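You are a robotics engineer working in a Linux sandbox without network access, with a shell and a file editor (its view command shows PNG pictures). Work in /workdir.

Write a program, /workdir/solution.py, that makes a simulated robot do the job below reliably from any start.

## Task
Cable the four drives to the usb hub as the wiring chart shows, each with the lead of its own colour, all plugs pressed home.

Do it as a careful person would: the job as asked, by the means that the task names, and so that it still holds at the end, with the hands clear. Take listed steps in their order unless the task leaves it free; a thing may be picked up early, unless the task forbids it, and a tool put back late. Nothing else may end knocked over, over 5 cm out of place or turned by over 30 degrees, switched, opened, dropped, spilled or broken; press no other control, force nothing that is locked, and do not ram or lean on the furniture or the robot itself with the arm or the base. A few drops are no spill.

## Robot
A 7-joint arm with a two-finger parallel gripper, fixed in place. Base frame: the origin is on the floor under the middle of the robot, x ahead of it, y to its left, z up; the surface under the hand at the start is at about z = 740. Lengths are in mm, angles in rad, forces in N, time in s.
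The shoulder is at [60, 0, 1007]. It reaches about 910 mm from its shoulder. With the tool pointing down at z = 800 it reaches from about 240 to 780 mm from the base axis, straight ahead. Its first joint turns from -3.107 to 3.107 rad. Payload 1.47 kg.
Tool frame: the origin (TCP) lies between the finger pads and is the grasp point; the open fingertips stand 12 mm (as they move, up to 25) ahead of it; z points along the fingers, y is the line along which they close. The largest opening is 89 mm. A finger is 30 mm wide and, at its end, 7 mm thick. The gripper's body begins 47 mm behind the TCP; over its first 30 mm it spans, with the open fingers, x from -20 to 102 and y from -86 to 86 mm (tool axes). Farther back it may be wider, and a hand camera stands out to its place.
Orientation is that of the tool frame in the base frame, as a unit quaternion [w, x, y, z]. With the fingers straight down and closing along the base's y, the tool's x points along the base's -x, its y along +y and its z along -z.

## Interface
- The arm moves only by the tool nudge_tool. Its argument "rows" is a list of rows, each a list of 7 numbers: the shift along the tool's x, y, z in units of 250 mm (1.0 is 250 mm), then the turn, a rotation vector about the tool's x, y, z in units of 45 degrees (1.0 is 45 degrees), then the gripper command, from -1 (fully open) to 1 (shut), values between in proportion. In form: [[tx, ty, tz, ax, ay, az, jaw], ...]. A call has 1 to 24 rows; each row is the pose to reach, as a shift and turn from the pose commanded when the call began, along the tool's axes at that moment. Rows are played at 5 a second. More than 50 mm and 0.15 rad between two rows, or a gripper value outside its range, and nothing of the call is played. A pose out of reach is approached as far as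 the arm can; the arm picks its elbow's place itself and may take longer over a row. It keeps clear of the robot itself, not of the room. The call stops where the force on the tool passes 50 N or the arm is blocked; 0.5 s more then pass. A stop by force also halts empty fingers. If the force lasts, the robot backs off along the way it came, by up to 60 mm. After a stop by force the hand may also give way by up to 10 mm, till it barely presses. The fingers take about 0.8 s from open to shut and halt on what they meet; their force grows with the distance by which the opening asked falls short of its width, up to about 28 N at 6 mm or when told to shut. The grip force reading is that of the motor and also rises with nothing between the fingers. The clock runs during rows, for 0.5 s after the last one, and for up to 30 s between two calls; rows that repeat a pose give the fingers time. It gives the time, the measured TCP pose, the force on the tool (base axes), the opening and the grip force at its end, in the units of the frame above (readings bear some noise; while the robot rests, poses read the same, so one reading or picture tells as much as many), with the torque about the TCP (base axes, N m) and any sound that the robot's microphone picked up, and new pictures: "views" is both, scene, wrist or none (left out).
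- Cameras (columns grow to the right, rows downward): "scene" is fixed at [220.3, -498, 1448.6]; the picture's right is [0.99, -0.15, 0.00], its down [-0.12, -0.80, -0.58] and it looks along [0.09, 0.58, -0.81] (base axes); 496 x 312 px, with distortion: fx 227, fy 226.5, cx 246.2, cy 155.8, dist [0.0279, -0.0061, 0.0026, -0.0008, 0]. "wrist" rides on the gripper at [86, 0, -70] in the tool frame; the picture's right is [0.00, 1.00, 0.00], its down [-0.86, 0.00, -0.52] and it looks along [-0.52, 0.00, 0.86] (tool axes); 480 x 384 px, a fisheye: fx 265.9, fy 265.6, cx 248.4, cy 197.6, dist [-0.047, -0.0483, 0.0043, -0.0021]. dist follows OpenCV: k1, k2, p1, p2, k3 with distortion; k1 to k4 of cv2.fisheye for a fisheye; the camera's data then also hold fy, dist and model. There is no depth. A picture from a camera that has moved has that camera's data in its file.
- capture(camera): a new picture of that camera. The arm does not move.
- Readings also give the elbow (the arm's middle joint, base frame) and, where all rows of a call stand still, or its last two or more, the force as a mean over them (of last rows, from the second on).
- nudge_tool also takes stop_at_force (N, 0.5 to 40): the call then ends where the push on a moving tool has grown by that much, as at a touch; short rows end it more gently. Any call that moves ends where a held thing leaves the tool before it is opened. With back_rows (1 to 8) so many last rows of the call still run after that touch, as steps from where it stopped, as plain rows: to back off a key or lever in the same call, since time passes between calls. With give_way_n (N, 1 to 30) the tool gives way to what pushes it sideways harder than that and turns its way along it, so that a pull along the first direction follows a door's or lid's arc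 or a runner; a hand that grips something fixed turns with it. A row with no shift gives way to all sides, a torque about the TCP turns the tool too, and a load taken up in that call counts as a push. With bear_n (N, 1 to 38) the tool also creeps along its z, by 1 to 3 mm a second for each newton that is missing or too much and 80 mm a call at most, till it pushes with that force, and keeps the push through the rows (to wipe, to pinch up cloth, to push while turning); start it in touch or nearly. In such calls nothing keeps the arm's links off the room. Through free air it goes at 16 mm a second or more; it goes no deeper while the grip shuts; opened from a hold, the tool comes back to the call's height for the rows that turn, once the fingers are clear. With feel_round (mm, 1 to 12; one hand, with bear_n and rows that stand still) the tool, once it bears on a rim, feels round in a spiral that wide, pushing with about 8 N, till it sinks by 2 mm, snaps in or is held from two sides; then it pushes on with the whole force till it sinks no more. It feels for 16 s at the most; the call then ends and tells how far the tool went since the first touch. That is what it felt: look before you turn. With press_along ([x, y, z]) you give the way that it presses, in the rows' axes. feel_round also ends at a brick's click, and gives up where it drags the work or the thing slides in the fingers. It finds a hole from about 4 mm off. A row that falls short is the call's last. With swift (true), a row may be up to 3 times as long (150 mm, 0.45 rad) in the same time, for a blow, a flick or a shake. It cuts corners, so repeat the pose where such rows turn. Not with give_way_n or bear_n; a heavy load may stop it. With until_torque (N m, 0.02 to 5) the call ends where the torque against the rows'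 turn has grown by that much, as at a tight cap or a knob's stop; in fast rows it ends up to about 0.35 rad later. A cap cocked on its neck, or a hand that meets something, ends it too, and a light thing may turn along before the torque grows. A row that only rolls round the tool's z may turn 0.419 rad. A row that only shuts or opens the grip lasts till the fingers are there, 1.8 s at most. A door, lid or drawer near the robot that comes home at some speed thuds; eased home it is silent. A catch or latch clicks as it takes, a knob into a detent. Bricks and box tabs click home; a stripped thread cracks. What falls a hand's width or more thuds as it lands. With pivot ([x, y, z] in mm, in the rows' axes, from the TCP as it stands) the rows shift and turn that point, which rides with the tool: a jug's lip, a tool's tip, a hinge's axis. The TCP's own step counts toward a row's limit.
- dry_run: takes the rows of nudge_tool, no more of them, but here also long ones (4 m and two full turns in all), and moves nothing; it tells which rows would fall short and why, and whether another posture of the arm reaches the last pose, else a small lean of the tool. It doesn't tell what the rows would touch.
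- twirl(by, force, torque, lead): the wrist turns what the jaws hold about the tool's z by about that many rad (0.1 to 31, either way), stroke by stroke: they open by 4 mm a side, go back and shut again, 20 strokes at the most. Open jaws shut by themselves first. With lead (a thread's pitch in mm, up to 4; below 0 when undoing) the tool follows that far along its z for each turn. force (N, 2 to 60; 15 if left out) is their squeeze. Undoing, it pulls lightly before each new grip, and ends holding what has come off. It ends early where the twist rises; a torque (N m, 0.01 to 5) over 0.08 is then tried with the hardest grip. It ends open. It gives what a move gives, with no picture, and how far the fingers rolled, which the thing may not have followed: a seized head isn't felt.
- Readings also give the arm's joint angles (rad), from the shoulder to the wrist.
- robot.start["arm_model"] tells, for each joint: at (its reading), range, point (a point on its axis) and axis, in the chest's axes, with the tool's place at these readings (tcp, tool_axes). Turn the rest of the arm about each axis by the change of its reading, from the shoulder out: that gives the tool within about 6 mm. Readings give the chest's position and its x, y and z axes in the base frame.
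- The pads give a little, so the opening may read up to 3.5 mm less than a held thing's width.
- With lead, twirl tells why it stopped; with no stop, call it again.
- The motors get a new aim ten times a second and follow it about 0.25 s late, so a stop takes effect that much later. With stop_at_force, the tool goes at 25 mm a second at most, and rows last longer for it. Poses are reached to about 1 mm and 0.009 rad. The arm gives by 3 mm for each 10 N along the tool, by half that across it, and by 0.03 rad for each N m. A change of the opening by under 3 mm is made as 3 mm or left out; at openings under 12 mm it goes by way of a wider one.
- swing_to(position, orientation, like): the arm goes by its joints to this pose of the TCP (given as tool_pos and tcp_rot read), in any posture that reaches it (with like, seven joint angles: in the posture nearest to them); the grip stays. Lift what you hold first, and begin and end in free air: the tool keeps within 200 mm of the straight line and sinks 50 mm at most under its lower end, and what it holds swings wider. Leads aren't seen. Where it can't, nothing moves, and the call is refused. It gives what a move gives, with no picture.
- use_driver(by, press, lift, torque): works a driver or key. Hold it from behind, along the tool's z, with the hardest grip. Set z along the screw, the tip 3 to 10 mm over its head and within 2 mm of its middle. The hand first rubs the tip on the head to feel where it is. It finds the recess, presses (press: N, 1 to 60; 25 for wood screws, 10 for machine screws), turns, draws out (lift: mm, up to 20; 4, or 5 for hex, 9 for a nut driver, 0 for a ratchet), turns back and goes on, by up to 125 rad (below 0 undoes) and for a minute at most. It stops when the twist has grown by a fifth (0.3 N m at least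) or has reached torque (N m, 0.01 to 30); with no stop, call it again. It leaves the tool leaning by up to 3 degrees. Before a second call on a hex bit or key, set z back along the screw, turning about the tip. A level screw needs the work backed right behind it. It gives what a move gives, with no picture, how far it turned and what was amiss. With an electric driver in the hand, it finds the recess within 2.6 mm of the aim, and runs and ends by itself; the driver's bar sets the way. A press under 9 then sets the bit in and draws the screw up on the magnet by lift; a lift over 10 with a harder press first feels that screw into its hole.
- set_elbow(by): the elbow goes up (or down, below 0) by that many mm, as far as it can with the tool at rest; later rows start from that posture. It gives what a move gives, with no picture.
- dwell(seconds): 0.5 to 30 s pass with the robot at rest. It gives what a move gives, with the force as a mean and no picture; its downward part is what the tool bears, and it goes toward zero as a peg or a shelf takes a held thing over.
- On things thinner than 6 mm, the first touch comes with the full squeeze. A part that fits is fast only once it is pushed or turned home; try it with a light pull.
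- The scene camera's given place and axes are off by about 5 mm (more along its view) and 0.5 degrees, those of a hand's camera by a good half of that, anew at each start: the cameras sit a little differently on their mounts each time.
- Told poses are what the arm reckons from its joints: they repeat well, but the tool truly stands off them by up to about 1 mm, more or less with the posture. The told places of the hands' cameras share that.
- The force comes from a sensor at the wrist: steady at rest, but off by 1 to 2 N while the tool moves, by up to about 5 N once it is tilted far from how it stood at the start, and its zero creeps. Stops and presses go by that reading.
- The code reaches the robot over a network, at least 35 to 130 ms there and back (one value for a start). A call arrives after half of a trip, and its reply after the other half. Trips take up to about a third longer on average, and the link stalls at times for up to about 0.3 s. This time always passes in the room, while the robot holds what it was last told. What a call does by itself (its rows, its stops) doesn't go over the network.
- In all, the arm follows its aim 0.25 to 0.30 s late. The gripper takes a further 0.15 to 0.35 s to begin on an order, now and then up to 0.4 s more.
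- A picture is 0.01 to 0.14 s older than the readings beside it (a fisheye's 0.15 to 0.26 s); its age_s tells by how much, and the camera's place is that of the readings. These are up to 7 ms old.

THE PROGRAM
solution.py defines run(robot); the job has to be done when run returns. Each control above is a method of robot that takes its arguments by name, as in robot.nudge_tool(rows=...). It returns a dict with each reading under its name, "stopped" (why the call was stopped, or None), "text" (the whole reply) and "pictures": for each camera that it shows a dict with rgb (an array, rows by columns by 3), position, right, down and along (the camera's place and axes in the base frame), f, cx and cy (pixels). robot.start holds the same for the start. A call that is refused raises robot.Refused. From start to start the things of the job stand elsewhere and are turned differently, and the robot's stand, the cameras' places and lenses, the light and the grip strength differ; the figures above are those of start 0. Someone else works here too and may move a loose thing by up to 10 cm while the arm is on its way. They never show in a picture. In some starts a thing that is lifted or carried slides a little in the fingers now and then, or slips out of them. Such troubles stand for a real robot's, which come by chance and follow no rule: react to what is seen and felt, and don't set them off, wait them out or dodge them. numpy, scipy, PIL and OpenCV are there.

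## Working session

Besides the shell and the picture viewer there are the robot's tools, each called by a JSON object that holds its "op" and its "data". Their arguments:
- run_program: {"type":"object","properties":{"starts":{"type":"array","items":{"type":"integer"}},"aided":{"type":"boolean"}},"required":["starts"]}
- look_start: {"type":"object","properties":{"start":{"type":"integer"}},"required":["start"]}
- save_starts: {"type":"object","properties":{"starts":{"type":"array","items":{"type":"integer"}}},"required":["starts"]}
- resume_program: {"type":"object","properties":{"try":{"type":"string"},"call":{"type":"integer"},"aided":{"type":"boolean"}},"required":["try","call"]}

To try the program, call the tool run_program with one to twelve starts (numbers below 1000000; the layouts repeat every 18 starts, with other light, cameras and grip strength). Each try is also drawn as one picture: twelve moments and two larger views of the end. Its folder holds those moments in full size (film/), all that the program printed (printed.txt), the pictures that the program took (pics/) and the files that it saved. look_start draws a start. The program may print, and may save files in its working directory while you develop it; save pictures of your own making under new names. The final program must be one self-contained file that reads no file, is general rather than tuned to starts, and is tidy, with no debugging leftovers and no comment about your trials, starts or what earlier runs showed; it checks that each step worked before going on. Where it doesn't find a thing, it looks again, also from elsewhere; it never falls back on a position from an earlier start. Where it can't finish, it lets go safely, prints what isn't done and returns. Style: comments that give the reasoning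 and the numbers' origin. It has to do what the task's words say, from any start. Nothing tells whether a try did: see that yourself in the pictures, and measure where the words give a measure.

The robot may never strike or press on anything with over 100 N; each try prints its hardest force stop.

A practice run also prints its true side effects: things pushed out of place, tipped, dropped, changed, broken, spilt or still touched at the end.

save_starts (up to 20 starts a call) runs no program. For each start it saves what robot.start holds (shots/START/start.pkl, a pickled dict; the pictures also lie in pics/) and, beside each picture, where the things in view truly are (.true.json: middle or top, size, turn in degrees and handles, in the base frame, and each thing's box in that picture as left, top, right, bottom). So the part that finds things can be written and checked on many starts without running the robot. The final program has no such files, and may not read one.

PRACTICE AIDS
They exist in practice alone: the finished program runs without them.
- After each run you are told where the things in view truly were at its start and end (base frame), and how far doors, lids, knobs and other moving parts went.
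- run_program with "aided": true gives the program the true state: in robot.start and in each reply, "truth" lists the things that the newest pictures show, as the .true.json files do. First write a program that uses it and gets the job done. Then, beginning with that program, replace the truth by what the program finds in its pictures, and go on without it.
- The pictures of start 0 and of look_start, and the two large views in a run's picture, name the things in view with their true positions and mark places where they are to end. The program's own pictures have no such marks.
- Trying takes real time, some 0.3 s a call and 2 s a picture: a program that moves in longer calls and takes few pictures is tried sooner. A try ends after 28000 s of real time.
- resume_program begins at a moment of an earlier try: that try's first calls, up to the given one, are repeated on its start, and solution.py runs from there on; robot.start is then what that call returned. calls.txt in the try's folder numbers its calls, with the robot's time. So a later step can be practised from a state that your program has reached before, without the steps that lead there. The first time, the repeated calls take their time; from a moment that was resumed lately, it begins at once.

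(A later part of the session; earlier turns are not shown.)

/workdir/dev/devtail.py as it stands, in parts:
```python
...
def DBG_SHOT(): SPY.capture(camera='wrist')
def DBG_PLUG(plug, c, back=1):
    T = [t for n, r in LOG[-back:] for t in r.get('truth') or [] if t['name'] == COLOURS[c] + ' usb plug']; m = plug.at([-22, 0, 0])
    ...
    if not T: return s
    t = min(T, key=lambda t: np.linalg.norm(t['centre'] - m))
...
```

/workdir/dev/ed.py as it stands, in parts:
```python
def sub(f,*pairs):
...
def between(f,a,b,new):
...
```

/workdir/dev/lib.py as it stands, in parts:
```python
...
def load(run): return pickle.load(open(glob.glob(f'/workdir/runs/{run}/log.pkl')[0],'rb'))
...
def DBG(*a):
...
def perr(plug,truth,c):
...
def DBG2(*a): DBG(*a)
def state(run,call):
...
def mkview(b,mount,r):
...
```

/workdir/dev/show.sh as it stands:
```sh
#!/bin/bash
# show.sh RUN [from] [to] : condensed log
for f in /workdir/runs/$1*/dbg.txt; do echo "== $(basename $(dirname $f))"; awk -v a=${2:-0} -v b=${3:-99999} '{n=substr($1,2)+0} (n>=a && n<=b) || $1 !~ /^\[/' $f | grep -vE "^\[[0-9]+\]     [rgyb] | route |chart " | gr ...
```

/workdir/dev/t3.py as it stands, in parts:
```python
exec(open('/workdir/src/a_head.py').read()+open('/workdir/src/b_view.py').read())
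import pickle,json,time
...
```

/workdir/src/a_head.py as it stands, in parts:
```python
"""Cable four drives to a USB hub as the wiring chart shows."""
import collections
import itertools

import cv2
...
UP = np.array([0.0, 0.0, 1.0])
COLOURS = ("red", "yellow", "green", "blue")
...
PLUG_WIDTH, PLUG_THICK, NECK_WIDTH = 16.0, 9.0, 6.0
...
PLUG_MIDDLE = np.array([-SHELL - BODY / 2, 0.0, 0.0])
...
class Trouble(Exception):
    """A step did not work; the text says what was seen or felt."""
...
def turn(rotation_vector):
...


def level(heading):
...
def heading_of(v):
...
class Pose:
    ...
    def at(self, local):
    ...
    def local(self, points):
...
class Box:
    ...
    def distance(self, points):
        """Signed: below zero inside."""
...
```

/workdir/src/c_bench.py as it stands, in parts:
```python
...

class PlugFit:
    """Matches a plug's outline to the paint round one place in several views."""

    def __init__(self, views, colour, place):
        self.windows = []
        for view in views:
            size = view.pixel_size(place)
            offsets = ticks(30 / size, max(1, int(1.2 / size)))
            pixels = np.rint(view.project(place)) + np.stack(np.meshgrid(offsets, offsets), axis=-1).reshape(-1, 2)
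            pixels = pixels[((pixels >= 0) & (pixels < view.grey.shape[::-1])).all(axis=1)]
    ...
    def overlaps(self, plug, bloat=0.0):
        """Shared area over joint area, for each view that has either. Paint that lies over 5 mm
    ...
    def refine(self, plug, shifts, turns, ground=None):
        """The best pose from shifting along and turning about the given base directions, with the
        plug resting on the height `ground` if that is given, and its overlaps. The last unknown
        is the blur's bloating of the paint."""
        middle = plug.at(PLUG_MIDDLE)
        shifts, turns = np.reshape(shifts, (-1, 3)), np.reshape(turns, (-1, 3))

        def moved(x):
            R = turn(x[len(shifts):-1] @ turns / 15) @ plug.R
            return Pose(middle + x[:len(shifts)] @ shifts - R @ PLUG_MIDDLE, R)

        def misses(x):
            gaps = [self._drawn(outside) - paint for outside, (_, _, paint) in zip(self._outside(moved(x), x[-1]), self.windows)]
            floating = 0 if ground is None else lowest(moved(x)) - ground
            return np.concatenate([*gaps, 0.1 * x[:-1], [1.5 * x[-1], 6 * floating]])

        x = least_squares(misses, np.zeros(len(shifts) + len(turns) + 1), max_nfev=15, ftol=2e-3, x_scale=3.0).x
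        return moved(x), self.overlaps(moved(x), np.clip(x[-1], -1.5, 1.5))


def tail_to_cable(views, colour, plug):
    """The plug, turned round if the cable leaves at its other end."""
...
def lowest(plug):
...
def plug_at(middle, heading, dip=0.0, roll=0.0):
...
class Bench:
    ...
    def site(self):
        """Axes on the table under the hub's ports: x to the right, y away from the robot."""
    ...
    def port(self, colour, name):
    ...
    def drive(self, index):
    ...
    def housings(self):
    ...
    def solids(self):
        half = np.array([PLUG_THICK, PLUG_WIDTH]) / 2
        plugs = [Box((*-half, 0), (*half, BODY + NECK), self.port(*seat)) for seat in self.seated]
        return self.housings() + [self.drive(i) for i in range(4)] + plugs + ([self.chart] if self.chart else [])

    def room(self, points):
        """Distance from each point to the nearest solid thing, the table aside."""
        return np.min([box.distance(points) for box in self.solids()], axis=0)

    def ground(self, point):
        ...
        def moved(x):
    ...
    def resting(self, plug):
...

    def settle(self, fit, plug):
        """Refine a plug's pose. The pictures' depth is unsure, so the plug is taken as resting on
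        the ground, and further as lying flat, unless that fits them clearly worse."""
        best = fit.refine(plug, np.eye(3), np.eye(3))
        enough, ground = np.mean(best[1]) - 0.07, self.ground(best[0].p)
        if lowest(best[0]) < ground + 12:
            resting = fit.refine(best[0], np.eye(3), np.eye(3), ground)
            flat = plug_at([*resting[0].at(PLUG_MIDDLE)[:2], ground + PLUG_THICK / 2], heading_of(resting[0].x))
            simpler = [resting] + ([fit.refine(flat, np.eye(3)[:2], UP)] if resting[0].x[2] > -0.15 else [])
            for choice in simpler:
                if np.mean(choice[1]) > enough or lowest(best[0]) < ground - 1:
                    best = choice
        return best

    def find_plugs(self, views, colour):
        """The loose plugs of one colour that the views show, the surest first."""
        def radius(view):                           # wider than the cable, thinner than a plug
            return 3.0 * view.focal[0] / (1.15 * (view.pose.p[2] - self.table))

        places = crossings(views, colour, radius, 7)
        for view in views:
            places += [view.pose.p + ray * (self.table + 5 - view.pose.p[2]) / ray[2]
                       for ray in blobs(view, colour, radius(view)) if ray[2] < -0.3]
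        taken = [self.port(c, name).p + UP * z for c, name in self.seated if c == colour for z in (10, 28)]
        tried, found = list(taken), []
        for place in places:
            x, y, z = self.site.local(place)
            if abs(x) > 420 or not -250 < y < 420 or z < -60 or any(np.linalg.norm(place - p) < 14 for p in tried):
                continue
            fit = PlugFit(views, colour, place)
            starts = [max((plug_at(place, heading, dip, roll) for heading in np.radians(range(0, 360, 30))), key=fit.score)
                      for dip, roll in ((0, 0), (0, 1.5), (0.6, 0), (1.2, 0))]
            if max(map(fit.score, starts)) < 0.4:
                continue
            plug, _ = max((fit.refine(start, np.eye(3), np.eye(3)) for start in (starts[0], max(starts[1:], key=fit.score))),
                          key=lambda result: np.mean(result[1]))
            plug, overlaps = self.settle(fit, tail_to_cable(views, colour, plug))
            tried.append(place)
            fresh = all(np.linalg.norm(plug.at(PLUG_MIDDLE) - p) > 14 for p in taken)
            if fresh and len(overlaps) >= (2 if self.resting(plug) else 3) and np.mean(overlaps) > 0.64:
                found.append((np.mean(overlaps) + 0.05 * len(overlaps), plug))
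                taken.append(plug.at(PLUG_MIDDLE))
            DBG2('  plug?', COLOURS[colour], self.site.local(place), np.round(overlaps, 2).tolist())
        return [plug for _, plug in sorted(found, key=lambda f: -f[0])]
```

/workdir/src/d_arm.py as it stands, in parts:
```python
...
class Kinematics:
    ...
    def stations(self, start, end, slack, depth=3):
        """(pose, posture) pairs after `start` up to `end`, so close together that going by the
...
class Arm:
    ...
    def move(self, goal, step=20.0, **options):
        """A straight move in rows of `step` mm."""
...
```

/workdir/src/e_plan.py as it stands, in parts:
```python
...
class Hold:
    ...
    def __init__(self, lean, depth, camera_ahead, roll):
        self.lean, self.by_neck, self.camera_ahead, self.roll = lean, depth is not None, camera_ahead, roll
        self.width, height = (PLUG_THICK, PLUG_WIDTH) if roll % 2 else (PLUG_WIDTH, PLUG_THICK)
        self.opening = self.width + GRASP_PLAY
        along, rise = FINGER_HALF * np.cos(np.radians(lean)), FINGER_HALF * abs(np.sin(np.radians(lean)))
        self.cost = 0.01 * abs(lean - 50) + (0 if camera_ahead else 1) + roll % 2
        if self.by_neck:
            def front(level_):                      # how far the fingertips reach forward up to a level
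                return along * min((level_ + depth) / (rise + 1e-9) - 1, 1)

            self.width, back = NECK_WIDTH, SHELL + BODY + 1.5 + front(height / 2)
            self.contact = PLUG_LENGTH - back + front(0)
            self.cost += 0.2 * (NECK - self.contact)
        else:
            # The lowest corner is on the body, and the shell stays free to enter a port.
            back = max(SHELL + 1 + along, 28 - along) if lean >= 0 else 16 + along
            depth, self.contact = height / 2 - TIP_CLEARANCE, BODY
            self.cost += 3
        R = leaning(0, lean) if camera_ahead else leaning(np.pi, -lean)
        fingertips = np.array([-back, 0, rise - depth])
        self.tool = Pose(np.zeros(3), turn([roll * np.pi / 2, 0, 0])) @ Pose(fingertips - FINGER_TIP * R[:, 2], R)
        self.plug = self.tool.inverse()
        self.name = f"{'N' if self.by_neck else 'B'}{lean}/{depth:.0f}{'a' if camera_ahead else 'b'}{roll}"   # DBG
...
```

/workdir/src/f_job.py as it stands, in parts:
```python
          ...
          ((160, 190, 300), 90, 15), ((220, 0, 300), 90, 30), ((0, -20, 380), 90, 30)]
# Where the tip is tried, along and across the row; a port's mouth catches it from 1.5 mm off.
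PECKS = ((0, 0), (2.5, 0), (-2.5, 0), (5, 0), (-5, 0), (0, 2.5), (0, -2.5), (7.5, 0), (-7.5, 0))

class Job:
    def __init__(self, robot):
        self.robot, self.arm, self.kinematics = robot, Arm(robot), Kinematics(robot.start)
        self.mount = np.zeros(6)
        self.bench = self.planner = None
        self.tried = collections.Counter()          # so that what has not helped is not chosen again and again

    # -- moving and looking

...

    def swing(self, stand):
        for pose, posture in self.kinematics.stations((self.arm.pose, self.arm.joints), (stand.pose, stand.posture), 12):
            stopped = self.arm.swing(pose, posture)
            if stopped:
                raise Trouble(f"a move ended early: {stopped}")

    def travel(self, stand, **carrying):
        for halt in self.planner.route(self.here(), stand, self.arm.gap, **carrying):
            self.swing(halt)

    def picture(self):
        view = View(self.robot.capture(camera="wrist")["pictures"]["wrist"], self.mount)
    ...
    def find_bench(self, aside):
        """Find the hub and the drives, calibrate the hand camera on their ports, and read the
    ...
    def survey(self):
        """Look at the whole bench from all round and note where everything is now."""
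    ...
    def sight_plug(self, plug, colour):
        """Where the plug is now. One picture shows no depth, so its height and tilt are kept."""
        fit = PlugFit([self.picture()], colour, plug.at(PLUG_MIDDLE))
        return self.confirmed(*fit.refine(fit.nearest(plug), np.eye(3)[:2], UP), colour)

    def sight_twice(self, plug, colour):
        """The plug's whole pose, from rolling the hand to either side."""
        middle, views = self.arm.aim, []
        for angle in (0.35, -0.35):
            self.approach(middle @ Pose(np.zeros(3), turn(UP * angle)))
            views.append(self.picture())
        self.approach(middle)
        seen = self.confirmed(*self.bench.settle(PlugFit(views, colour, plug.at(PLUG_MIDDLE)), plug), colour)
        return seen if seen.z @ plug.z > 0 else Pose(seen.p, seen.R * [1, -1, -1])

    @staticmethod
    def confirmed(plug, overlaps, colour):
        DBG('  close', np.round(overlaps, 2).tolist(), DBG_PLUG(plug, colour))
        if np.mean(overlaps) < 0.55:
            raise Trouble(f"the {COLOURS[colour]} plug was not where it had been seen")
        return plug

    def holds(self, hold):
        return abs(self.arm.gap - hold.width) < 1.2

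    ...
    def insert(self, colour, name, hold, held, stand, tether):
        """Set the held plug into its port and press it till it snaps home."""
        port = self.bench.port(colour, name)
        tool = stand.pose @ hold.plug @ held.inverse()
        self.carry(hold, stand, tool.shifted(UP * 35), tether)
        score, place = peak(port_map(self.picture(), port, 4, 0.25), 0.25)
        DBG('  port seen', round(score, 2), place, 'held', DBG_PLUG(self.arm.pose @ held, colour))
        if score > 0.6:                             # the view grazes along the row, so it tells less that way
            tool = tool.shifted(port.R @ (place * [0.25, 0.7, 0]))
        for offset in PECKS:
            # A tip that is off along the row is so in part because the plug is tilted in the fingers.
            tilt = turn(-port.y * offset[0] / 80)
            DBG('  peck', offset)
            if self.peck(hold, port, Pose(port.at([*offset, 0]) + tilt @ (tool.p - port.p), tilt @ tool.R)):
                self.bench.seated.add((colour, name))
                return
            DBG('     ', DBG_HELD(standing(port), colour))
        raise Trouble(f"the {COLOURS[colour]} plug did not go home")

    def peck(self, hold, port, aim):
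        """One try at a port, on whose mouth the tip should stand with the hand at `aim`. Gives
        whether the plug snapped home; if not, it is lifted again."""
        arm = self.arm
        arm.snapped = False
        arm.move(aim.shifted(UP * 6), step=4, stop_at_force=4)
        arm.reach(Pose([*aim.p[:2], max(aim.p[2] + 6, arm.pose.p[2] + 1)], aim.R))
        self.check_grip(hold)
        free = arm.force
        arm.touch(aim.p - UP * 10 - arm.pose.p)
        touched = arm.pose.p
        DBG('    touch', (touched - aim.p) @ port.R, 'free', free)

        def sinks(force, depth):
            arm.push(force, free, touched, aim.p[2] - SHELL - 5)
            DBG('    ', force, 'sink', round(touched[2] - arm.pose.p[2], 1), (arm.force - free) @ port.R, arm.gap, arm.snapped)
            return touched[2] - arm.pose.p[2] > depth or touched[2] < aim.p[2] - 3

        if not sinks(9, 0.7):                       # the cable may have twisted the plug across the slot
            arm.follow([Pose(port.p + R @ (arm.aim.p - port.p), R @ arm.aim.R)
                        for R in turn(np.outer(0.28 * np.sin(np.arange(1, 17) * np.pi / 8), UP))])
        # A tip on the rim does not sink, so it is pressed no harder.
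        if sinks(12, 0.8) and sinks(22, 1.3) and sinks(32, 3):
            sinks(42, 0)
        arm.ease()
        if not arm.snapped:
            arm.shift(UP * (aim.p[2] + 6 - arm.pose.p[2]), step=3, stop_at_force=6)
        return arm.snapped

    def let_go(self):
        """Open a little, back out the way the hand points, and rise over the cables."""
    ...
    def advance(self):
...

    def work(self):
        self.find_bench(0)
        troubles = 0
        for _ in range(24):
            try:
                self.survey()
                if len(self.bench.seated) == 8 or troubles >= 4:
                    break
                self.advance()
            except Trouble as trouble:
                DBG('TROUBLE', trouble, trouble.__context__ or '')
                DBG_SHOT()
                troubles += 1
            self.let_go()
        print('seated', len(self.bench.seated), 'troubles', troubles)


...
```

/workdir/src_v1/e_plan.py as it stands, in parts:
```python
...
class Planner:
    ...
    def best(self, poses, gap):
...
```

```bash
cd /workdir && export OMP_NUM_THREADS=1 && python3 - <<'E'
exec(open('dev/ed.py').read())
between('f_job.py','# Where the tip is tried','class Job','''# How the tip is tried: mm along and across the row, and degrees of twist. A port's mouth catches
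# it from 1.5 mm and 9 degrees off.
PECKS = ((0, 0, 0), (2.5, 0, 0), (-2.5, 0, 0), (0, 0, 14), (0, 0, -14), (5, 0, 0), (-5, 0, 0),
         (0, 2.5, 0), (0, -2.5, 0), (2.5, 0, 14), (-2.5, 0, 14), (-2.5, 0, -14), (2.5, 0, -14))


''')
sub('f_job.py','''        for offset in PECKS:
''','''        for along, across, twist in PECKS:
''','tilt = turn(-port.y * offset[0] / 80)','tilt = turn(UP * np.radians(twist)) @ turn(-port.y * along / 80)',"DBG('  peck', offset)","DBG('  peck', along, across, twist)",
'port.at([*offset, 0])','port.at([along, across, 0])')
between('f_job.py','        if not sinks(9, 0.7)','        # A tip on the rim','')
between('f_job.py','    def swing(self','    def travel','''    def swing(self, stand):
        for pose, posture in self.kinematics.stations((self.arm.pose, self.arm.joints), (stand.pose, stand.posture), 12):
            try:
                stopped = self.arm.swing(pose, posture)
            except Trouble:                         # with the wrist nearly straight it may find no way by the joints
                stopped = self.arm.move(pose)
                DBG('  REFUSED swing', self.arm.pose.p - pose.p, self.arm.joints, posture)
            if stopped or np.linalg.norm(self.arm.pose.p - pose.p) > 25:
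                raise Trouble(f"a move ended early ({stopped or 'out of reach'})")

''')
between('f_job.py','    def work(self','def run','''    def get_ready(self):
        for aside in (0, -60, 60, 0):
            try:
                return self.find_bench(aside)
            except Trouble as trouble:
                DBG('TROUBLE', trouble)
                print(f"Looking again: {trouble}.")
                self.bench = None
        return None

    def work(self):
        self.get_ready()
        troubles = 0
        for _ in range(30):
            try:
                self.survey()
                if len(self.bench.seated) == 8 or troubles >= 6:
                    break
                self.advance()
            except Trouble as trouble:
                DBG('TROUBLE', trouble, trouble.__context__ or '')
                DBG_SHOT()
                troubles += 1
            self.let_go()
        print('seated', len(self.bench.seated), 'troubles', troubles)


''')
sub('e_plan.py','(0 if camera_ahead else 1) + roll % 2','roll % 2\n        if not camera_ahead:                        # it sees the plug from behind, the worse the more it leans\n            self.cost += 1 + 0.08 * max(lean, 0)')
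sub('c_bench.py','''            flat = plug_at([*resting[0].at(PLUG_MIDDLE)[:2], ground + PLUG_THICK / 2], heading_of(resting[0].x))
            simpler = [resting] + ([fit.refine(flat, np.eye(3)[:2], UP)] if resting[0].x[2] > -0.15 else [])
''','''            middle, heading, dip = resting[0].at(PLUG_MIDDLE), heading_of(resting[0].x), np.arcsin(-resting[0].x[2])
            square = plug_at(middle, heading, dip)
            simpler = [resting, fit.refine(square, np.eye(3), [UP, square.y], ground)]
            if simpler[1][0].x[2] > -0.15:
                simpler.append(fit.refine(plug_at([*middle[:2], ground + PLUG_THICK / 2], heading), np.eye(3)[:2], UP))
''','''                if np.mean(choice[1]) > enough or lowest(best[0]) < ground - 1:
''','''                DBG2('     settle', np.round(np.degrees([np.arcsin(-choice[0].x[2]), np.arctan(choice[0].y[2] / choice[0].z[2])])), round(np.mean(choice[1]), 3))
                if np.mean(choice[1]) > enough or lowest(best[0]) < ground - 1:
''','''        return self.housings() + [self.drive(i) for i in range(4)] + plugs + ([self.chart] if self.chart else [])
''','''        return self.housings() + [self.drive(i) for i in range(4)] + plugs + ([self.chart] if self.chart else [])
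''','''        """Distance from each point to the nearest solid thing, the table aside."""
        return np.min([box.distance(points) for box in self.solids()], axis=0)
''','''        """Distance from each point to the nearest solid thing (the table aside), or to the ends of
        the stretch of table that the outlooks cover."""
        return np.min([490 - np.abs(self.site.local(points)[..., 0])] + [box.distance(points) for box in self.solids()], axis=0)
''')
E
cat > /tmp/a.py <<'E'
exec(open('/workdir/dev/lib.py').read())
for run,call,c in [('019_start0',128,3),('019_start0',204,3),('019_start0',331,3),('019_start2',120,3),('019_start3',116,3),('019_start3',206,3),('019_start3',315,1),('019_start8',126,3),('019_start8',207,3)]:
    L=load(run); b,mount,k=state(run,call); views=[mkview(b,mount,r) for n,r in L[k-6:k]]; print(run,call)
    VERB=True; P=b.find_plugs(views,c); VERB=False
    for p in P: print('  =>',perr(p,[t for n,r in L[k-6:k] for t in r['truth']],c))
E
python3 /tmp/a.py | grep -v 'plug?' | tr -s ' ' | tr '\n' ';' | sed 's/;019/\n019/g'
```

```text
019_start0 128; settle [32. -2.] 0.757; settle [32. -0.] 0.755; settle [-2. 1.] 0.0; settle [0. 0.] 0.0; settle [-0. 0.] 0.0; settle [ 1. 15.] 0.0; settle [ 7. -0.] 0.0; settle [-0. 0.] 0.0; => b d[1.5 0.2 1. ] yaw-1 dip32/33 roll-0
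019_start0 204; settle [31. 9.] 0.733; settle [32. -0.] 0.738; settle [31. 7.] 0.772; settle [32. -0.] 0.772; => b d[1.4 0. 0.9] yaw1 dip32/34 roll-0
019_start0 331; settle [ 3. 87.] 0.709; settle [ 7. -0.] 0.619; settle [-0. 0.] 0.596; settle [-2. 1.] 0.0; settle [-0. -0.] 0.0; settle [-0. 0.] 0.0; => b d[-0.8 0. -0.7] yaw40 dip3/9 roll86
019_start2 120; settle [68. 2.] 0.812; settle [68. 0.] 0.811; settle [1. 1.] 0.0; settle [-8. 0.] 0.0; settle [-0. 0.] 0.0; => b d[-0.6 0.5 0.4] yaw0 dip68/69 roll0
019_start3 116; settle [27. -2.] 0.797; settle [27. 0.] 0.796; => b d[0.6 1. 0.9] yaw1 dip27/30 roll0
019_start3 206; settle [19. -7.] 0.773; settle [19. 0.] 0.769; => b d[-0.4 0.4 1.2] yaw1 dip19/20 roll0
019_start3 315; settle [32. -0.] 0.772; settle [32. 0.] 0.773; settle [32. 0.] 0.789; settle [32. 0.] 0.789; => y d[-0.3 0.5 1.2] yaw-1 dip32/34 roll0
019_start8 126; settle [28. -4.] 0.79; settle [28. -0.] 0.794; settle [ 1. -10.] 0.0; settle [ 3. -0.] 0.0; settle [-0. 0.] 0.0; => b d[0.4 1.2 1.1] yaw-0 dip28/30 roll-0
019_start8 207; settle [23. -2.] 0.786; settle [24. -0.] 0.788; => b d[0.3 1.3 0.5] yaw1 dip24/26 roll-0;
```

```bash
cd /workdir && export OMP_NUM_THREADS=1 && python3 - <<'E'
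exec(open('dev/ed.py').read())
between('c_bench.py','    def settle','    def find_plugs','''    def settle(self, fit, plug):
        """Refine a plug's pose. The pictures' depth is unsure and they hardly show a roll, so the
        plug is taken as resting squarely on the ground, and further as lying flat, unless that fits
        them clearly worse."""
        free = fit.refine(plug, np.eye(3), np.eye(3))
        ground = self.ground(free.plug.p)
        if lowest(free.plug) > ground + 12:
            return free
        middle, heading, dip = free.plug.at(PLUG_MIDDLE), heading_of(free.plug.x), np.arcsin(-free.plug.x[2])
        simple = max(fit.refine(plug_at(middle, heading, dip, roll), np.eye(3), [UP, level(heading + np.pi / 2)], ground)
                     for roll in (0, np.pi / 2))
        if simple.plug.x[2] > -0.15:
            flat = fit.refine(plug_at([*middle[:2], ground + PLUG_THICK / 2], heading), np.eye(3)[:2], UP)
            simple = flat if flat.overlap > simple.overlap - 0.05 else simple
        return simple if simple.overlap > free.overlap - 0.07 or lowest(free.plug) < ground - 1 else free

''')
between('c_bench.py','            fit = PlugFit(views, colour, place)\n','        return [plug for _, plug','''            fit = PlugFit(views, colour, place)
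            starts = [max((plug_at(place, heading, dip, roll) for heading in np.radians(range(0, 360, 30))), key=fit.score)
                      for dip, roll in ((0, 0), (0, 1.5), (0.6, 0), (1.2, 0))]
            if max(map(fit.score, starts)) < 0.4:
                continue
            match = max(fit.refine(start, np.eye(3), np.eye(3)) for start in (starts[0], max(starts[1:], key=fit.score)))
            if match.overlap > 0.5:
                match = self.settle(fit, tail_to_cable(views, colour, match.plug))
            tried.append(place)
            fresh = all(np.linalg.norm(match.plug.at(PLUG_MIDDLE) - p) > 14 for p in taken)
            if fresh and match.views >= (2 if self.resting(match.plug) else 3) and match.overlap > 0.64:
                found.append((match.overlap + 0.05 * match.views, match.plug))
                taken.append(match.plug.at(PLUG_MIDDLE))
            DBG2('  plug?', COLOURS[colour], self.site.local(place), round(match.overlap, 2), match.views)
''')
sub('c_bench.py','''class PlugFit:
''','''@dataclasses.dataclass(order=True)
class Match:
    """A plug's pose, with its mean overlap in the views that show it. The greater is the better."""
    overlap: float
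    views: int
    plug: Pose = dataclasses.field(compare=False)


class PlugFit:
''','''        """The best pose from shifting along and turning about the given base directions, with the
        plug resting on the height `ground` if that is given, and its overlaps. The last unknown
        is the blur's bloating of the paint."""''','''        """The best Match from shifting along and turning about the given base directions, with the
        plug resting on the height `ground` if that is given. The last unknown is the blur's
        bloating of the paint."""''','''        return moved(x), self.overlaps(moved(x), np.clip(x[-1], -1.5, 1.5))
''','''        overlaps = self.overlaps(moved(x), np.clip(x[-1], -1.5, 1.5))
        return Match(np.mean(overlaps), len(overlaps), moved(x))
''')
sub('a_head.py','import collections\n','import collections\nimport dataclasses\n')
sub('f_job.py','self.confirmed(*fit','self.confirmed(fit','self.confirmed(*self','self.confirmed(self')
between('f_job.py','    def confirmed','    def holds','''    def confirmed(match, colour):
        DBG('  close', round(match.overlap, 2), DBG_PLUG(match.plug, colour))
        if match.overlap < 0.55:
            raise Trouble(f"the {COLOURS[colour]} plug was not where it had been seen")
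        return match.plug

''')
E
python3 dev/fake.py 019_start0 128; dev/build.sh
```

```text
update 6.504775285720825
red [(array([100., 261.,   4.]), 'r d[-0.8  0.6  0.9] yaw-0 dip-0/0 roll0'), (array([138., -46.,   4.]), 'r d[ 1.3 -0.4  0.9] yaw1 dip-0/0 roll0')]
yellow [(array([-176.,  220.,    4.]), 'y d[-0.6  0.4  0.9] yaw-0 dip-0/0 roll0'), (array([-244.,  -82.,    4.]), 'y d[ 0.9 -0.4  0.9] yaw-1 dip-0/0 roll0')]
green [(array([-106.,  239.,    4.]), 'g d[-0.5  0.6  0.9] yaw1 dip-0/0 roll0'), (array([-127.,  -69.,    4.]), 'g d[ 1.1 -0.8  0.9] yaw1 dip-0/0 roll0')]
blue [(array([203., -41.,  13.]), 'b d[1.6 0.2 1. ] yaw-1 dip32/33 roll-0')]
choices -3.4 bh-58 None; -2.8 bh-58 N45/4a0; 3.2 yb241 N52/4a0; 3.4 yh-103 N58/4a0; 4.3 yb-103 N58/4a0; 4.4 rb282 N0/4a0;
  staging bh None
DO blue hub N45/4a0 direct way 1
take (3, N45/4a0) 3.6649904251098633
1551 solution.py
```

{"op": "run_program", "data": {"starts": [0,2,3,7,8,17], "aided": true}}

```text
start 0: the program ran to its end; ended at 1209 s after 844 calls; force stops 0; side effects: none; picture: runs/021_start0/film.png
truly, at the start (base frame, mm): red usb lead middle [381.0, -289.0, 743.0]; red usb plug middle [270.0, -180.0, 744.0], turned -130.0 degrees; red usb plug middle [509.0, -378.0, 744.0], turned -130.0 degrees; yellow usb lead middle [614.0, -19.0, 743.0]; yellow usb plug middle [524.0, 108.0, 744.0], turned -149.0 degrees; yellow usb plug middle [682.0, -159.0, 744.0], turned -149.0 degrees; green usb lead middle [555.0, -93.0, 743.0]; green usb plug middle [447.0, 18.0, 744.0], turned -141.0 degrees; green usb plug middle [644.0, -221.0, 744.0], turned -141.0 degrees; blue usb lead middle [322.0, -333.0, 743.0]; blue usb plug middle [206.0, -229.0, 744.0], turned -127.0 degrees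; blue usb plug middle [453.0, -416.0, 744.0], turned -127.0 degrees; usb hub middle [405.0, -122.0, 764.0], turned -135.0 degrees; drive bank middle [480.0, -233.0, 785.0], turned -139.0 degrees
truly, at the end (base frame, mm): red usb lead middle [459.0, -202.0, 829.0]; red usb plug middle [524.0, -111.0, 778.0], turned 125.0 degrees; red usb plug middle [416.0, -314.0, 759.0], turned 168.0 degrees; yellow usb lead middle [420.0, -138.0, 860.0]; yellow usb plug middle [433.0, -69.0, 802.0], turned 136.0 degrees; yellow usb plug middle [439.0, -162.0, 774.0], turned 53.0 degrees; green usb lead middle [341.0, -63.0, 780.0]; green usb plug middle [346.0, -160.0, 801.0], turned 137.0 degrees; blue usb lead middle [394.0, -181.0, 833.0]; blue usb plug middle [405.0, -100.0, 801.0], turned -46.0 degrees; blue usb plug middle [405.0, -218.0, 843.0], turned -46.0 degrees; drive bank middle [472.0, -196.0, 785.0], turned -135.0 degrees; usb hub middle [393.0, -118.0, 764.0], turned -134.0 degrees; wiring chart middle [688.0, -421.0, 873.0], turned -130.0 degrees; power pack middle [297.0, -438.0, 753.0], turned -41.0 degrees
truly, parts that move: brown card box left front ear turns from 90 (shut) to 0 (open) degrees: -0 at the start, -0 to -0 on the way, -0 at the end; brown card box left side turns from 90 (shut) to 0 (open) degrees: 0 at the start, 0 to 0 on the way, 0 at the end; brown card box left back ear turns from 90 (shut) to 0 (open) degrees: 0 at the start, 0 to 0 on the way, 0 at the end; brown card box left lid wing turns from 90 (shut) to 0 (open) degrees: 0 at the start, 0 to 0 on the way, 0 at the end
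A view was left out: no free way was found for the arm.
seated 3 troubles 6
real 1674 cpu 183

start 2: the program ran to its end; ended at 1350 s after 961 calls; force stops 0; side effects: none; picture: runs/021_start2/film.png
truly, at the start (base frame, mm): red usb lead middle [344.0, 356.0, 743.0]; red usb plug middle [222.0, 259.0, 744.0], turned -47.0 degrees; red usb plug middle [448.0, 471.0, 744.0], turned -47.0 degrees; yellow usb lead middle [70.0, 617.0, 743.0]; yellow usb plug middle [-17.0, 488.0, 744.0], turned -38.0 degrees; yellow usb plug middle [176.0, 731.0, 744.0], turned -38.0 degrees; green usb lead middle [171.0, 561.0, 743.0]; green usb plug middle [68.0, 445.0, 744.0], turned -46.0 degrees; green usb plug middle [292.0, 659.0, 744.0], turned -46.0 degrees; blue usb lead middle [384.0, 304.0, 743.0]; blue usb plug middle [281.0, 188.0, 744.0], turned -37.0 degrees; blue usb plug middle [468.0, 435.0, 744.0], turned -37.0 degrees; usb hub middle [194.0, 397.0, 764.0], turned -43.0 degrees; drive bank middle [291.0, 504.0, 785.0], turned -45.0 degrees; door lever middle [-377.0, 573.0, 1021.0], turned to -0.0 degrees (shut 0.0, open 40.0)
truly, at the end (base frame, mm): red usb lead middle [220.0, 447.0, 893.0]; red usb plug middle [224.0, 526.0, 843.0], turned -137.0 degrees; red usb plug middle [206.0, 379.0, 801.0], turned 49.0 degrees; yellow usb lead middle [227.0, 472.0, 871.0]; yellow usb plug middle [145.0, 437.0, 801.0], turned -131.0 degrees; yellow usb plug middle [253.0, 496.0, 843.0], turned -135.0 degrees; green usb lead middle [232.0, 551.0, 836.0]; green usb plug middle [283.0, 467.0, 845.0], turned -135.0 degrees; green usb plug middle [250.0, 655.0, 752.0], turned -96.0 degrees; blue usb lead middle [266.0, 411.0, 828.0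]; blue usb plug middle [175.0, 408.0, 801.0], turned 45.0 degrees; blue usb plug middle [314.0, 436.0, 843.0], turned 45.0 degrees; usb hub middle [194.0, 397.0, 764.0], turned -43.0 degrees; drive bank middle [291.0, 504.0, 785.0], turned -45.0 degrees; door lever middle [-377.0, 573.0, 1021.0], turned to -0.0 degrees (shut 0.0, open 40.0)
truly, parts that move: door lever turns from 0 (shut) to 40 (open) degrees: -0 at the start, -0 to -0 on the way, -0 at the end; brown card box left front ear turns from 90 (shut) to 0 (open) degrees: -0 at the start, -0 to -0 on the way, -0 at the end; brown card box left back ear turns from 90 (shut) to 0 (open) degrees: 0 at the start, 0 to 0 on the way, 0 at the end; brown card box left side turns from 90 (shut) to 0 (open) degrees: 0 at the start, 0 to 0 on the way, 0 at the end; brown card box left lid wing turns from 90 (shut) to 0 (open) degrees: 0 at the start, 0 to 0 on the way, 0 at the end
seated 6 troubles 6
real 2141 cpu 169

start 3: the program ran to its end; ended at 1087 s after 768 calls; force stops 0; side effects: none; picture: runs/021_start3/film.png
truly, at the start (base frame, mm): red usb lead middle [529.0, 327.0, 743.0]; red usb plug middle [410.0, 226.0, 744.0], turned -45.0 degrees; red usb plug middle [629.0, 446.0, 744.0], turned -45.0 degrees; yellow usb lead middle [270.0, 560.0, 743.0]; yellow usb plug middle [175.0, 436.0, 744.0], turned -42.0 degrees; yellow usb plug middle [383.0, 666.0, 744.0], turned -42.0 degrees; green usb lead middle [308.0, 531.0, 743.0]; green usb plug middle [206.0, 413.0, 744.0], turned -46.0 degrees; green usb plug middle [428.0, 630.0, 744.0], turned -46.0 degrees; blue usb lead middle [578.0, 272.0, 743.0]; blue usb plug middle [445.0, 193.0, 744.0], turned -55.0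 degrees; blue usb plug middle [698.0, 371.0, 744.0], turned -55.0 degrees; usb hub middle [355.0, 372.0, 764.0], turned -51.0 degrees; drive bank middle [460.0, 462.0, 785.0], turned -49.0 degrees
truly, at the end (base frame, mm): red usb lead middle [390.0, 422.0, 893.0]; red usb plug middle [395.0, 488.0, 843.0], turned -138.0 degrees; red usb plug middle [365.0, 353.0, 801.0], turned -143.0 degrees; yellow usb lead middle [359.0, 467.0, 885.0]; yellow usb plug middle [312.0, 418.0, 801.0], turned -139.0 degrees; yellow usb plug middle [423.0, 457.0, 844.0], turned -139.0 degrees; green usb lead middle [395.0, 392.0, 890.0]; green usb plug middle [449.0, 426.0, 843.0], turned 41.0 degrees; green usb plug middle [392.0, 321.0, 801.0], turned -141.0 degrees; blue usb lead middle [400.0, 384.0, 885.0]; blue usb plug middle [338.0, 386.0, 801.0], turned -141.0 degrees; blue usb plug middle [478.0, 394.0, 843.0], turned 41.0 degrees; usb hub middle [355.0, 372.0, 764.0], turned -51.0 degrees; drive bank middle [460.0, 462.0, 785.0], turned -49.0 degrees
truly, parts that move: brown card box left front ear turns from 90 (shut) to 0 (open) degrees: -0 at the start, -0 to -0 on the way, -0 at the end; brown card box left side turns from 90 (shut) to 0 (open) degrees: 0 at the start, 0 to 0 on the way, 0 at the end; brown card box left back ear turns from 90 (shut) to 0 (open) degrees: 0 at the start, 0 to 0 on the way, 0 at the end; brown card box left lid wing turns from 90 (shut) to 0 (open) degrees: 0 at the start, 0 to 0 on the way, 0 at the end
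seated 4 troubles 6
real 1255 cpu 140

start 7: the program ran to its end; ended at 147 s after 115 calls; force stops 0; side effects: none; picture: runs/021_start7/film.png
truly, at the start (base frame, mm): red usb lead middle [447.0, -150.0, 743.0]; red usb plug middle [311.0, -82.0, 744.0], turned -108.0 degrees; red usb plug middle [596.0, -174.0, 744.0], turned -95.0 degrees; yellow usb lead middle [436.0, 247.0, 743.0]; yellow usb plug middle [280.0, 242.0, 744.0], turned -93.0 degrees; yellow usb plug middle [590.0, 228.0, 744.0], turned -93.0 degrees; green usb lead middle [419.0, 150.0, 744.0]; green usb plug middle [277.0, 108.0, 744.0], turned -69.0 degrees; blue usb lead middle [450.0, -138.0, 744.0]; blue usb plug middle [295.0, -131.0, 744.0], turned -88.0 degrees; blue usb plug middle [605.0, -121.0, 744.0], turned -89.0 degrees; brown card box left front ear middle [349.0, -327.0, 741.0], turned to -0.0 degrees (shut 90.0, open 0.0); power pack middle [520.0, -250.0, 753.0], turned 4.0 degrees; brown card box left side middle [447.0, -327.0, 741.0], turned to 0.0 degrees (shut 90.0, open 0.0); usb hub middle [379.0, 48.0, 764.0], turned -93.0 degrees; brown card box left back ear middle [542.0, -327.0, 741.0], turned to 0.0 degrees (shut 90.0, open 0.0)
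truly, at the end (base frame, mm): red usb lead middle [447.0, -150.0, 743.0]; red usb plug middle [311.0, -82.0, 744.0], turned -108.0 degrees; red usb plug middle [596.0, -174.0, 744.0], turned -95.0 degrees; yellow usb lead middle [436.0, 247.0, 743.0]; yellow usb plug middle [280.0, 242.0, 744.0], turned -93.0 degrees; yellow usb plug middle [590.0, 228.0, 744.0], turned -93.0 degrees; green usb lead middle [419.0, 150.0, 744.0]; green usb plug middle [277.0, 108.0, 744.0], turned -69.0 degrees; green usb plug middle [576.0, 153.0, 744.0], turned -83.0 degrees; blue usb lead middle [450.0, -138.0, 744.0]; blue usb plug middle [295.0, -131.0, 744.0], turned -88.0 degrees; blue usb plug middle [605.0, -121.0, 744.0], turned -89.0 degrees; usb hub middle [379.0, 48.0, 764.0], turned -93.0 degrees; drive bank middle [511.0, 37.0, 785.0], turned -92.0 degrees; wiring chart middle [758.0, 85.0, 873.0], turned -92.0 degrees; power pack middle [520.0, -250.0, 753.0], turned 4.0 degrees
truly, parts that move: brown card box left front ear turns from 90 (shut) to 0 (open) degrees: -0 at the start, -0 to -0 on the way, -0 at the end; brown card box left side turns from 90 (shut) to 0 (open) degrees: 0 at the start, 0 to 0 on the way, 0 at the end; brown card box left back ear turns from 90 (shut) to 0 (open) degrees: 0 at the start, 0 to 0 on the way, 0 at the end; brown card box left lid wing turns from 90 (shut) to 0 (open) degrees: 0 at the start, 0 to 0 on the way, 0 at the end
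Looking again: a pose is out of reach.
Looking again: a pose is out of reach.
Looking again: a pose is out of reach.
Looking again: a pose is out of reach.
CRASH
real 106 cpu 7

start 8: the program ran to its end; ended at 1294 s after 941 calls; force stops 0; side effects: none; picture: runs/021_start8/film.png
truly, at the start (base frame, mm): red usb lead middle [444.0, 393.0, 743.0]; red usb plug middle [320.0, 299.0, 744.0], turned -48.0 degrees; red usb plug middle [551.0, 505.0, 744.0], turned -48.0 degrees; yellow usb lead middle [191.0, 653.0, 743.0]; yellow usb plug middle [68.0, 557.0, 744.0], turned -57.0 degrees; yellow usb plug middle [327.0, 728.0, 744.0], turned -57.0 degrees; green usb lead middle [252.0, 609.0, 743.0]; green usb plug middle [152.0, 489.0, 744.0], turned -45.0 degrees; green usb plug middle [369.0, 710.0, 744.0], turned -45.0 degrees; blue usb lead middle [511.0, 331.0, 743.0]; blue usb plug middle [374.0, 257.0, 744.0], turned -57.0 degrees; blue usb plug middle [634.0, 426.0, 744.0], turned -57.0 degrees; usb hub middle [299.0, 441.0, 764.0], turned -45.0 degrees; drive bank middle [405.0, 544.0, 785.0], turned -45.0 degrees; power pack middle [615.0, 332.0, 753.0], turned 49.0 degrees; brown card box left front ear middle [549.0, 157.0, 741.0], turned to -0.0 degrees (shut 90.0, open 0.0)
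truly, at the end (base frame, mm): red usb lead middle [366.0, 372.0, 847.0]; red usb plug middle [343.0, 289.0, 759.0], turned -7.0 degrees; red usb plug middle [324.0, 440.0, 801.0], turned 58.0 degrees; yellow usb lead middle [305.0, 548.0, 882.0]; yellow usb plug middle [254.0, 485.0, 801.0], turned -121.0 degrees; yellow usb plug middle [368.0, 537.0, 844.0], turned -134.0 degrees; green usb lead middle [357.0, 493.0, 887.0]; green usb plug middle [397.0, 508.0, 844.0], turned 45.0 degrees; green usb plug middle [359.0, 417.0, 802.0], turned -122.0 degrees; blue usb lead middle [376.0, 451.0, 838.0]; blue usb plug middle [289.0, 462.0, 801.0], turned 56.0 degrees; blue usb plug middle [427.0, 477.0, 843.0], turned 44.0 degrees; usb hub middle [309.0, 454.0, 764.0], turned -32.0 degrees; drive bank middle [405.0, 544.0, 785.0], turned -45.0 degrees; power pack middle [615.0, 332.0, 753.0], turned 49.0 degrees
truly, parts that move: brown card box left front ear turns from 90 (shut) to 0 (open) degrees: -0 at the start, -0 to -0 on the way, -0 at the end; brown card box left back ear turns from 90 (shut) to 0 (open) degrees: 0 at the start, 0 to 0 on the way, 0 at the end; brown card box left side turns from 90 (shut) to 0 (open) degrees: 0 at the start, 0 to 0 on the way, 0 at the end; brown card box left lid wing turns from 90 (shut) to 0 (open) degrees: 0 at the start, 0 to 0 on the way, 0 at the end
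seated 2 troubles 6
real 1741 cpu 183

start 17: the program ran to its end; ended at 1348 s after 988 calls; force stops 0; side effects: none; picture: runs/021_start17/film.png
truly, at the start (base frame, mm): red usb lead middle [472.0, 355.0, 743.0]; red usb plug middle [353.0, 253.0, 744.0], turned -45.0 degrees; red usb plug middle [572.0, 473.0, 744.0], turned -45.0 degrees; yellow usb lead middle [268.0, 621.0, 743.0]; yellow usb plug middle [159.0, 509.0, 744.0], turned -49.0 degrees; yellow usb plug middle [393.0, 713.0, 744.0], turned -49.0 degrees; green usb lead middle [278.0, 538.0, 743.0]; green usb plug middle [190.0, 410.0, 744.0], turned -39.0 degrees; green usb plug middle [386.0, 650.0, 744.0], turned -39.0 degrees; blue usb lead middle [525.0, 316.0, 743.0]; blue usb plug middle [399.0, 225.0, 744.0], turned -50.0 degrees; blue usb plug middle [635.0, 426.0, 744.0], turned -50.0 degrees; brown card box left front ear middle [584.0, 122.0, 741.0], turned to -0.0 degrees (shut 90.0, open 0.0); brown card box inner wall middle [634.0, 5.0, 741.0], turned to 0.0 degrees (shut 90.0, open 0.0); brown card box wall top middle [652.0, 22.0, 741.0], turned to -0.0 degrees (shut 90.0, open 0.0); brown card box left side middle [653.0, 191.0, 741.0], turned to 0.0 degrees (shut 90.0, open 0.0)
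truly, at the end (base frame, mm): red usb lead middle [337.0, 455.0, 898.0]; red usb plug middle [356.0, 522.0, 843.0], turned -135.0 degrees; red usb plug middle [340.0, 383.0, 801.0], turned 47.0 degrees; yellow usb lead middle [322.0, 508.0, 852.0]; yellow usb plug middle [280.0, 441.0, 801.0], turned -132.0 degrees; yellow usb plug middle [386.0, 493.0, 843.0], turned -137.0 degrees; green usb lead middle [403.0, 405.0, 901.0]; green usb plug middle [415.0, 464.0, 843.0], turned -135.0 degrees; green usb plug middle [371.0, 353.0, 801.0], turned -135.0 degrees; blue usb lead middle [394.0, 394.0, 878.0]; blue usb plug middle [309.0, 411.0, 801.0], turned -134.0 degrees; blue usb plug middle [445.0, 434.0, 843.0], turned 43.0 degrees; brown card box left front ear middle [584.0, 122.0, 741.0], turned to -0.0 degrees (shut 90.0, open 0.0); brown card box left side middle [653.0, 191.0, 741.0], turned to 0.0 degrees (shut 90.0, open 0.0); power pack middle [650.0, 297.0, 753.0], turned 49.0 degrees; usb hub middle [328.0, 400.0, 764.0], turned -44.0 degrees
truly, parts that move: brown card box left front ear turns from 90 (shut) to 0 (open) degrees: -0 at the start, -0 to -0 on the way, -0 at the end; brown card box inner wall turns from 90 (shut) to 0 (open) degrees: 0 at the start, 0 to 0 on the way, 0 at the end; brown card box wall top turns from 90 (shut) to 0 (open) degrees: -0 at the start, -0 to -0 on the way, -0 at the end; brown card box left side turns from 90 (shut) to 0 (open) degrees: 0 at the start, 0 to 0 on the way, 0 at the end; door lever turns from 0 (shut) to 40 (open) degrees: -0 at the start, -0 to -0 on the way, -0 at the end; brown card box left back ear turns from 90 (shut) to 0 (open) degrees: 0 at the start, 0 to 0 on the way, 0 at the end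; brown card box left lid wing turns from 90 (shut) to 0 (open) degrees: 0 at the start, 0 to 0 on the way, 0 at the end
seated 7 troubles 6
real 1655 cpu 174
```

```bash
cd /workdir; G="DO|TROUBLE|Error|searched|REFUSED|SURVEY|withdrawn" dev/show.sh '021_start[31]' | sed -E 's/hub \[.*bank \[[^]]*\]//; s/, / /g' | tr -d "'" | cut -c1-130
```

```text
== 021_start17
[65] SURVEY t 72.0  []
[65] DO blue bank N58/4a0 direct way -1
[221] TROUBLE the blue plug did not go home 
[244] SURVEY t 280.9  []
[244] DO blue bank N45/21a0 direct way -1
[303] SURVEY t 359.8  [bb]
[303] DO blue hub N0/4b0 direct way -1
[356] SURVEY t 432.5  [bb bh]
[356] DO yellow bank N58/4a0 direct way 1
[416] SURVEY t 513.2  [bb bh yb]
[416] DO yellow hub N45/21a0 direct way -1
[433] TROUBLE the fingers are 4 mm apart not 6 mm as on a plug 
[454] SURVEY t 566.6  [bb bh yb]
[454] DO yellow hub N30/18a0 direct way -1
[505] SURVEY t 638.7  [bb bh yb yh]
[505] DO green bank B0/4b0 stage way 0
[513] TROUBLE the green plug was not where it had been seen 
[533] SURVEY t 684.4  [bb bh yb yh]
[533] DO green bank B0/4a0 stage way 0
[576] SURVEY t 753.5  [bb bh yb yh]
[576] DO green bank N58/4a0 direct way -1
[602] TROUBLE no free way was found for the arm 
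[626] SURVEY t 825.5  [bb bh yb yh]
[626] DO green bank N52/4a0 direct way -1
[650] TROUBLE no free way was found for the arm 
[673] SURVEY t 901.6  [bb bh yb yh]
[673] DO green hub N45/4a0 direct way 1
[734] SURVEY t 983.2  [bb bh gh yb yh]
[734] DO green bank N45/21a0 direct way -1
[805] SURVEY t 1074.5  [bb bh gb gh yb yh]
[805] DO red bank B0/4b0 stage way 0
[850] SURVEY t 1142.1  [bb bh gb gh yb yh]
[850] DO red hub N58/4a0 direct way -1
[909] SURVEY t 1222.7  [bb bh gh rh yb yh]
[909] DO red bank N45/21a0 direct way -1
[964] SURVEY t 1301.0  [bb bh gh rb rh yb yh]
[964] DO green bank B-40/7b3 stage way 0
[969] TROUBLE the green plug was not where it had been seen 
[988] SURVEY t 1348.1  [bb bh gh rb rh yb yh]
== 021_start3
[60] SURVEY t 70.4  []
[60] DO blue bank N58/4a0 direct way -1
[118] SURVEY t 149.3  [bb]
[118] DO blue hub N45/21a0 direct way 1
[135] TROUBLE the fingers are 3 mm apart not 6 mm as on a plug 
[155] SURVEY t 205.1  [bb]
[155] DO blue hub N52/4a0 direct way 1
[174] TROUBLE the fingers are 0 mm apart not 6 mm as on a plug 
[194] SURVEY t 262.0  [bb]
[194] DO blue hub N58/4a0 direct way 1
[214] TROUBLE the fingers are 0 mm apart not 6 mm as on a plug 
[237] SURVEY t 321.2  [bb]
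[237] DO blue hub N0/4b0 direct way -1
[295] SURVEY t 401.3  [bb bh]
[295] DO yellow bank N52/4a0 direct way 1
[356] SURVEY t 482.1  [bb bh yb]
[356] DO yellow hub N30/18a0 direct way -1
[407] SURVEY t 553.1  [bb bh yb yh]
[407] DO green hub N45/4a0 direct way 1
[412] REFUSED swing [-0.2 0.2 1.2] [1.9 0.8 -0.6 2. 0.6 -0.2 0.2] [1.9 0.8 -0.7 2.1 0.2 -0.2 0.5]
[466] SURVEY t 638.2  [bb bh gh yb yh]
[466] DO green bank N30/18a0 direct way 1
[501] withdrawn stopped in row 10: the force on the tool changed by as much 
[520] SURVEY t 712.5  [bb bh yb yh]
[520] DO red hub B15/4a0 stage way 0
[564] SURVEY t 781.7  [bb bh yb yh]
[564] DO red bank N52/4a0 direct way -1
[590] TROUBLE no free way was found for the arm 
[612] SURVEY t 845.9  [bb bh yb yh]
[612] DO red bank N58/4a0 direct way -1
[665] SURVEY t 923.8  [bb bh rb yb yh]
[665] DO red hub N58/8a2 direct way -1
[724] SURVEY t 1008.1  [bb rb yb yh]
[724] DO green hub B-40/7a3 stage way 0
[730] TROUBLE the hand met something 
[732] withdrawn stopped in row 5: the force on the tool changed by as much a
[750] SURVEY t 1056.9  [bb rb yb yh]
[750] TROUBLE no loose plug can be taken 
[767] SURVEY t 1087.3  [bb rb yb yh]
```

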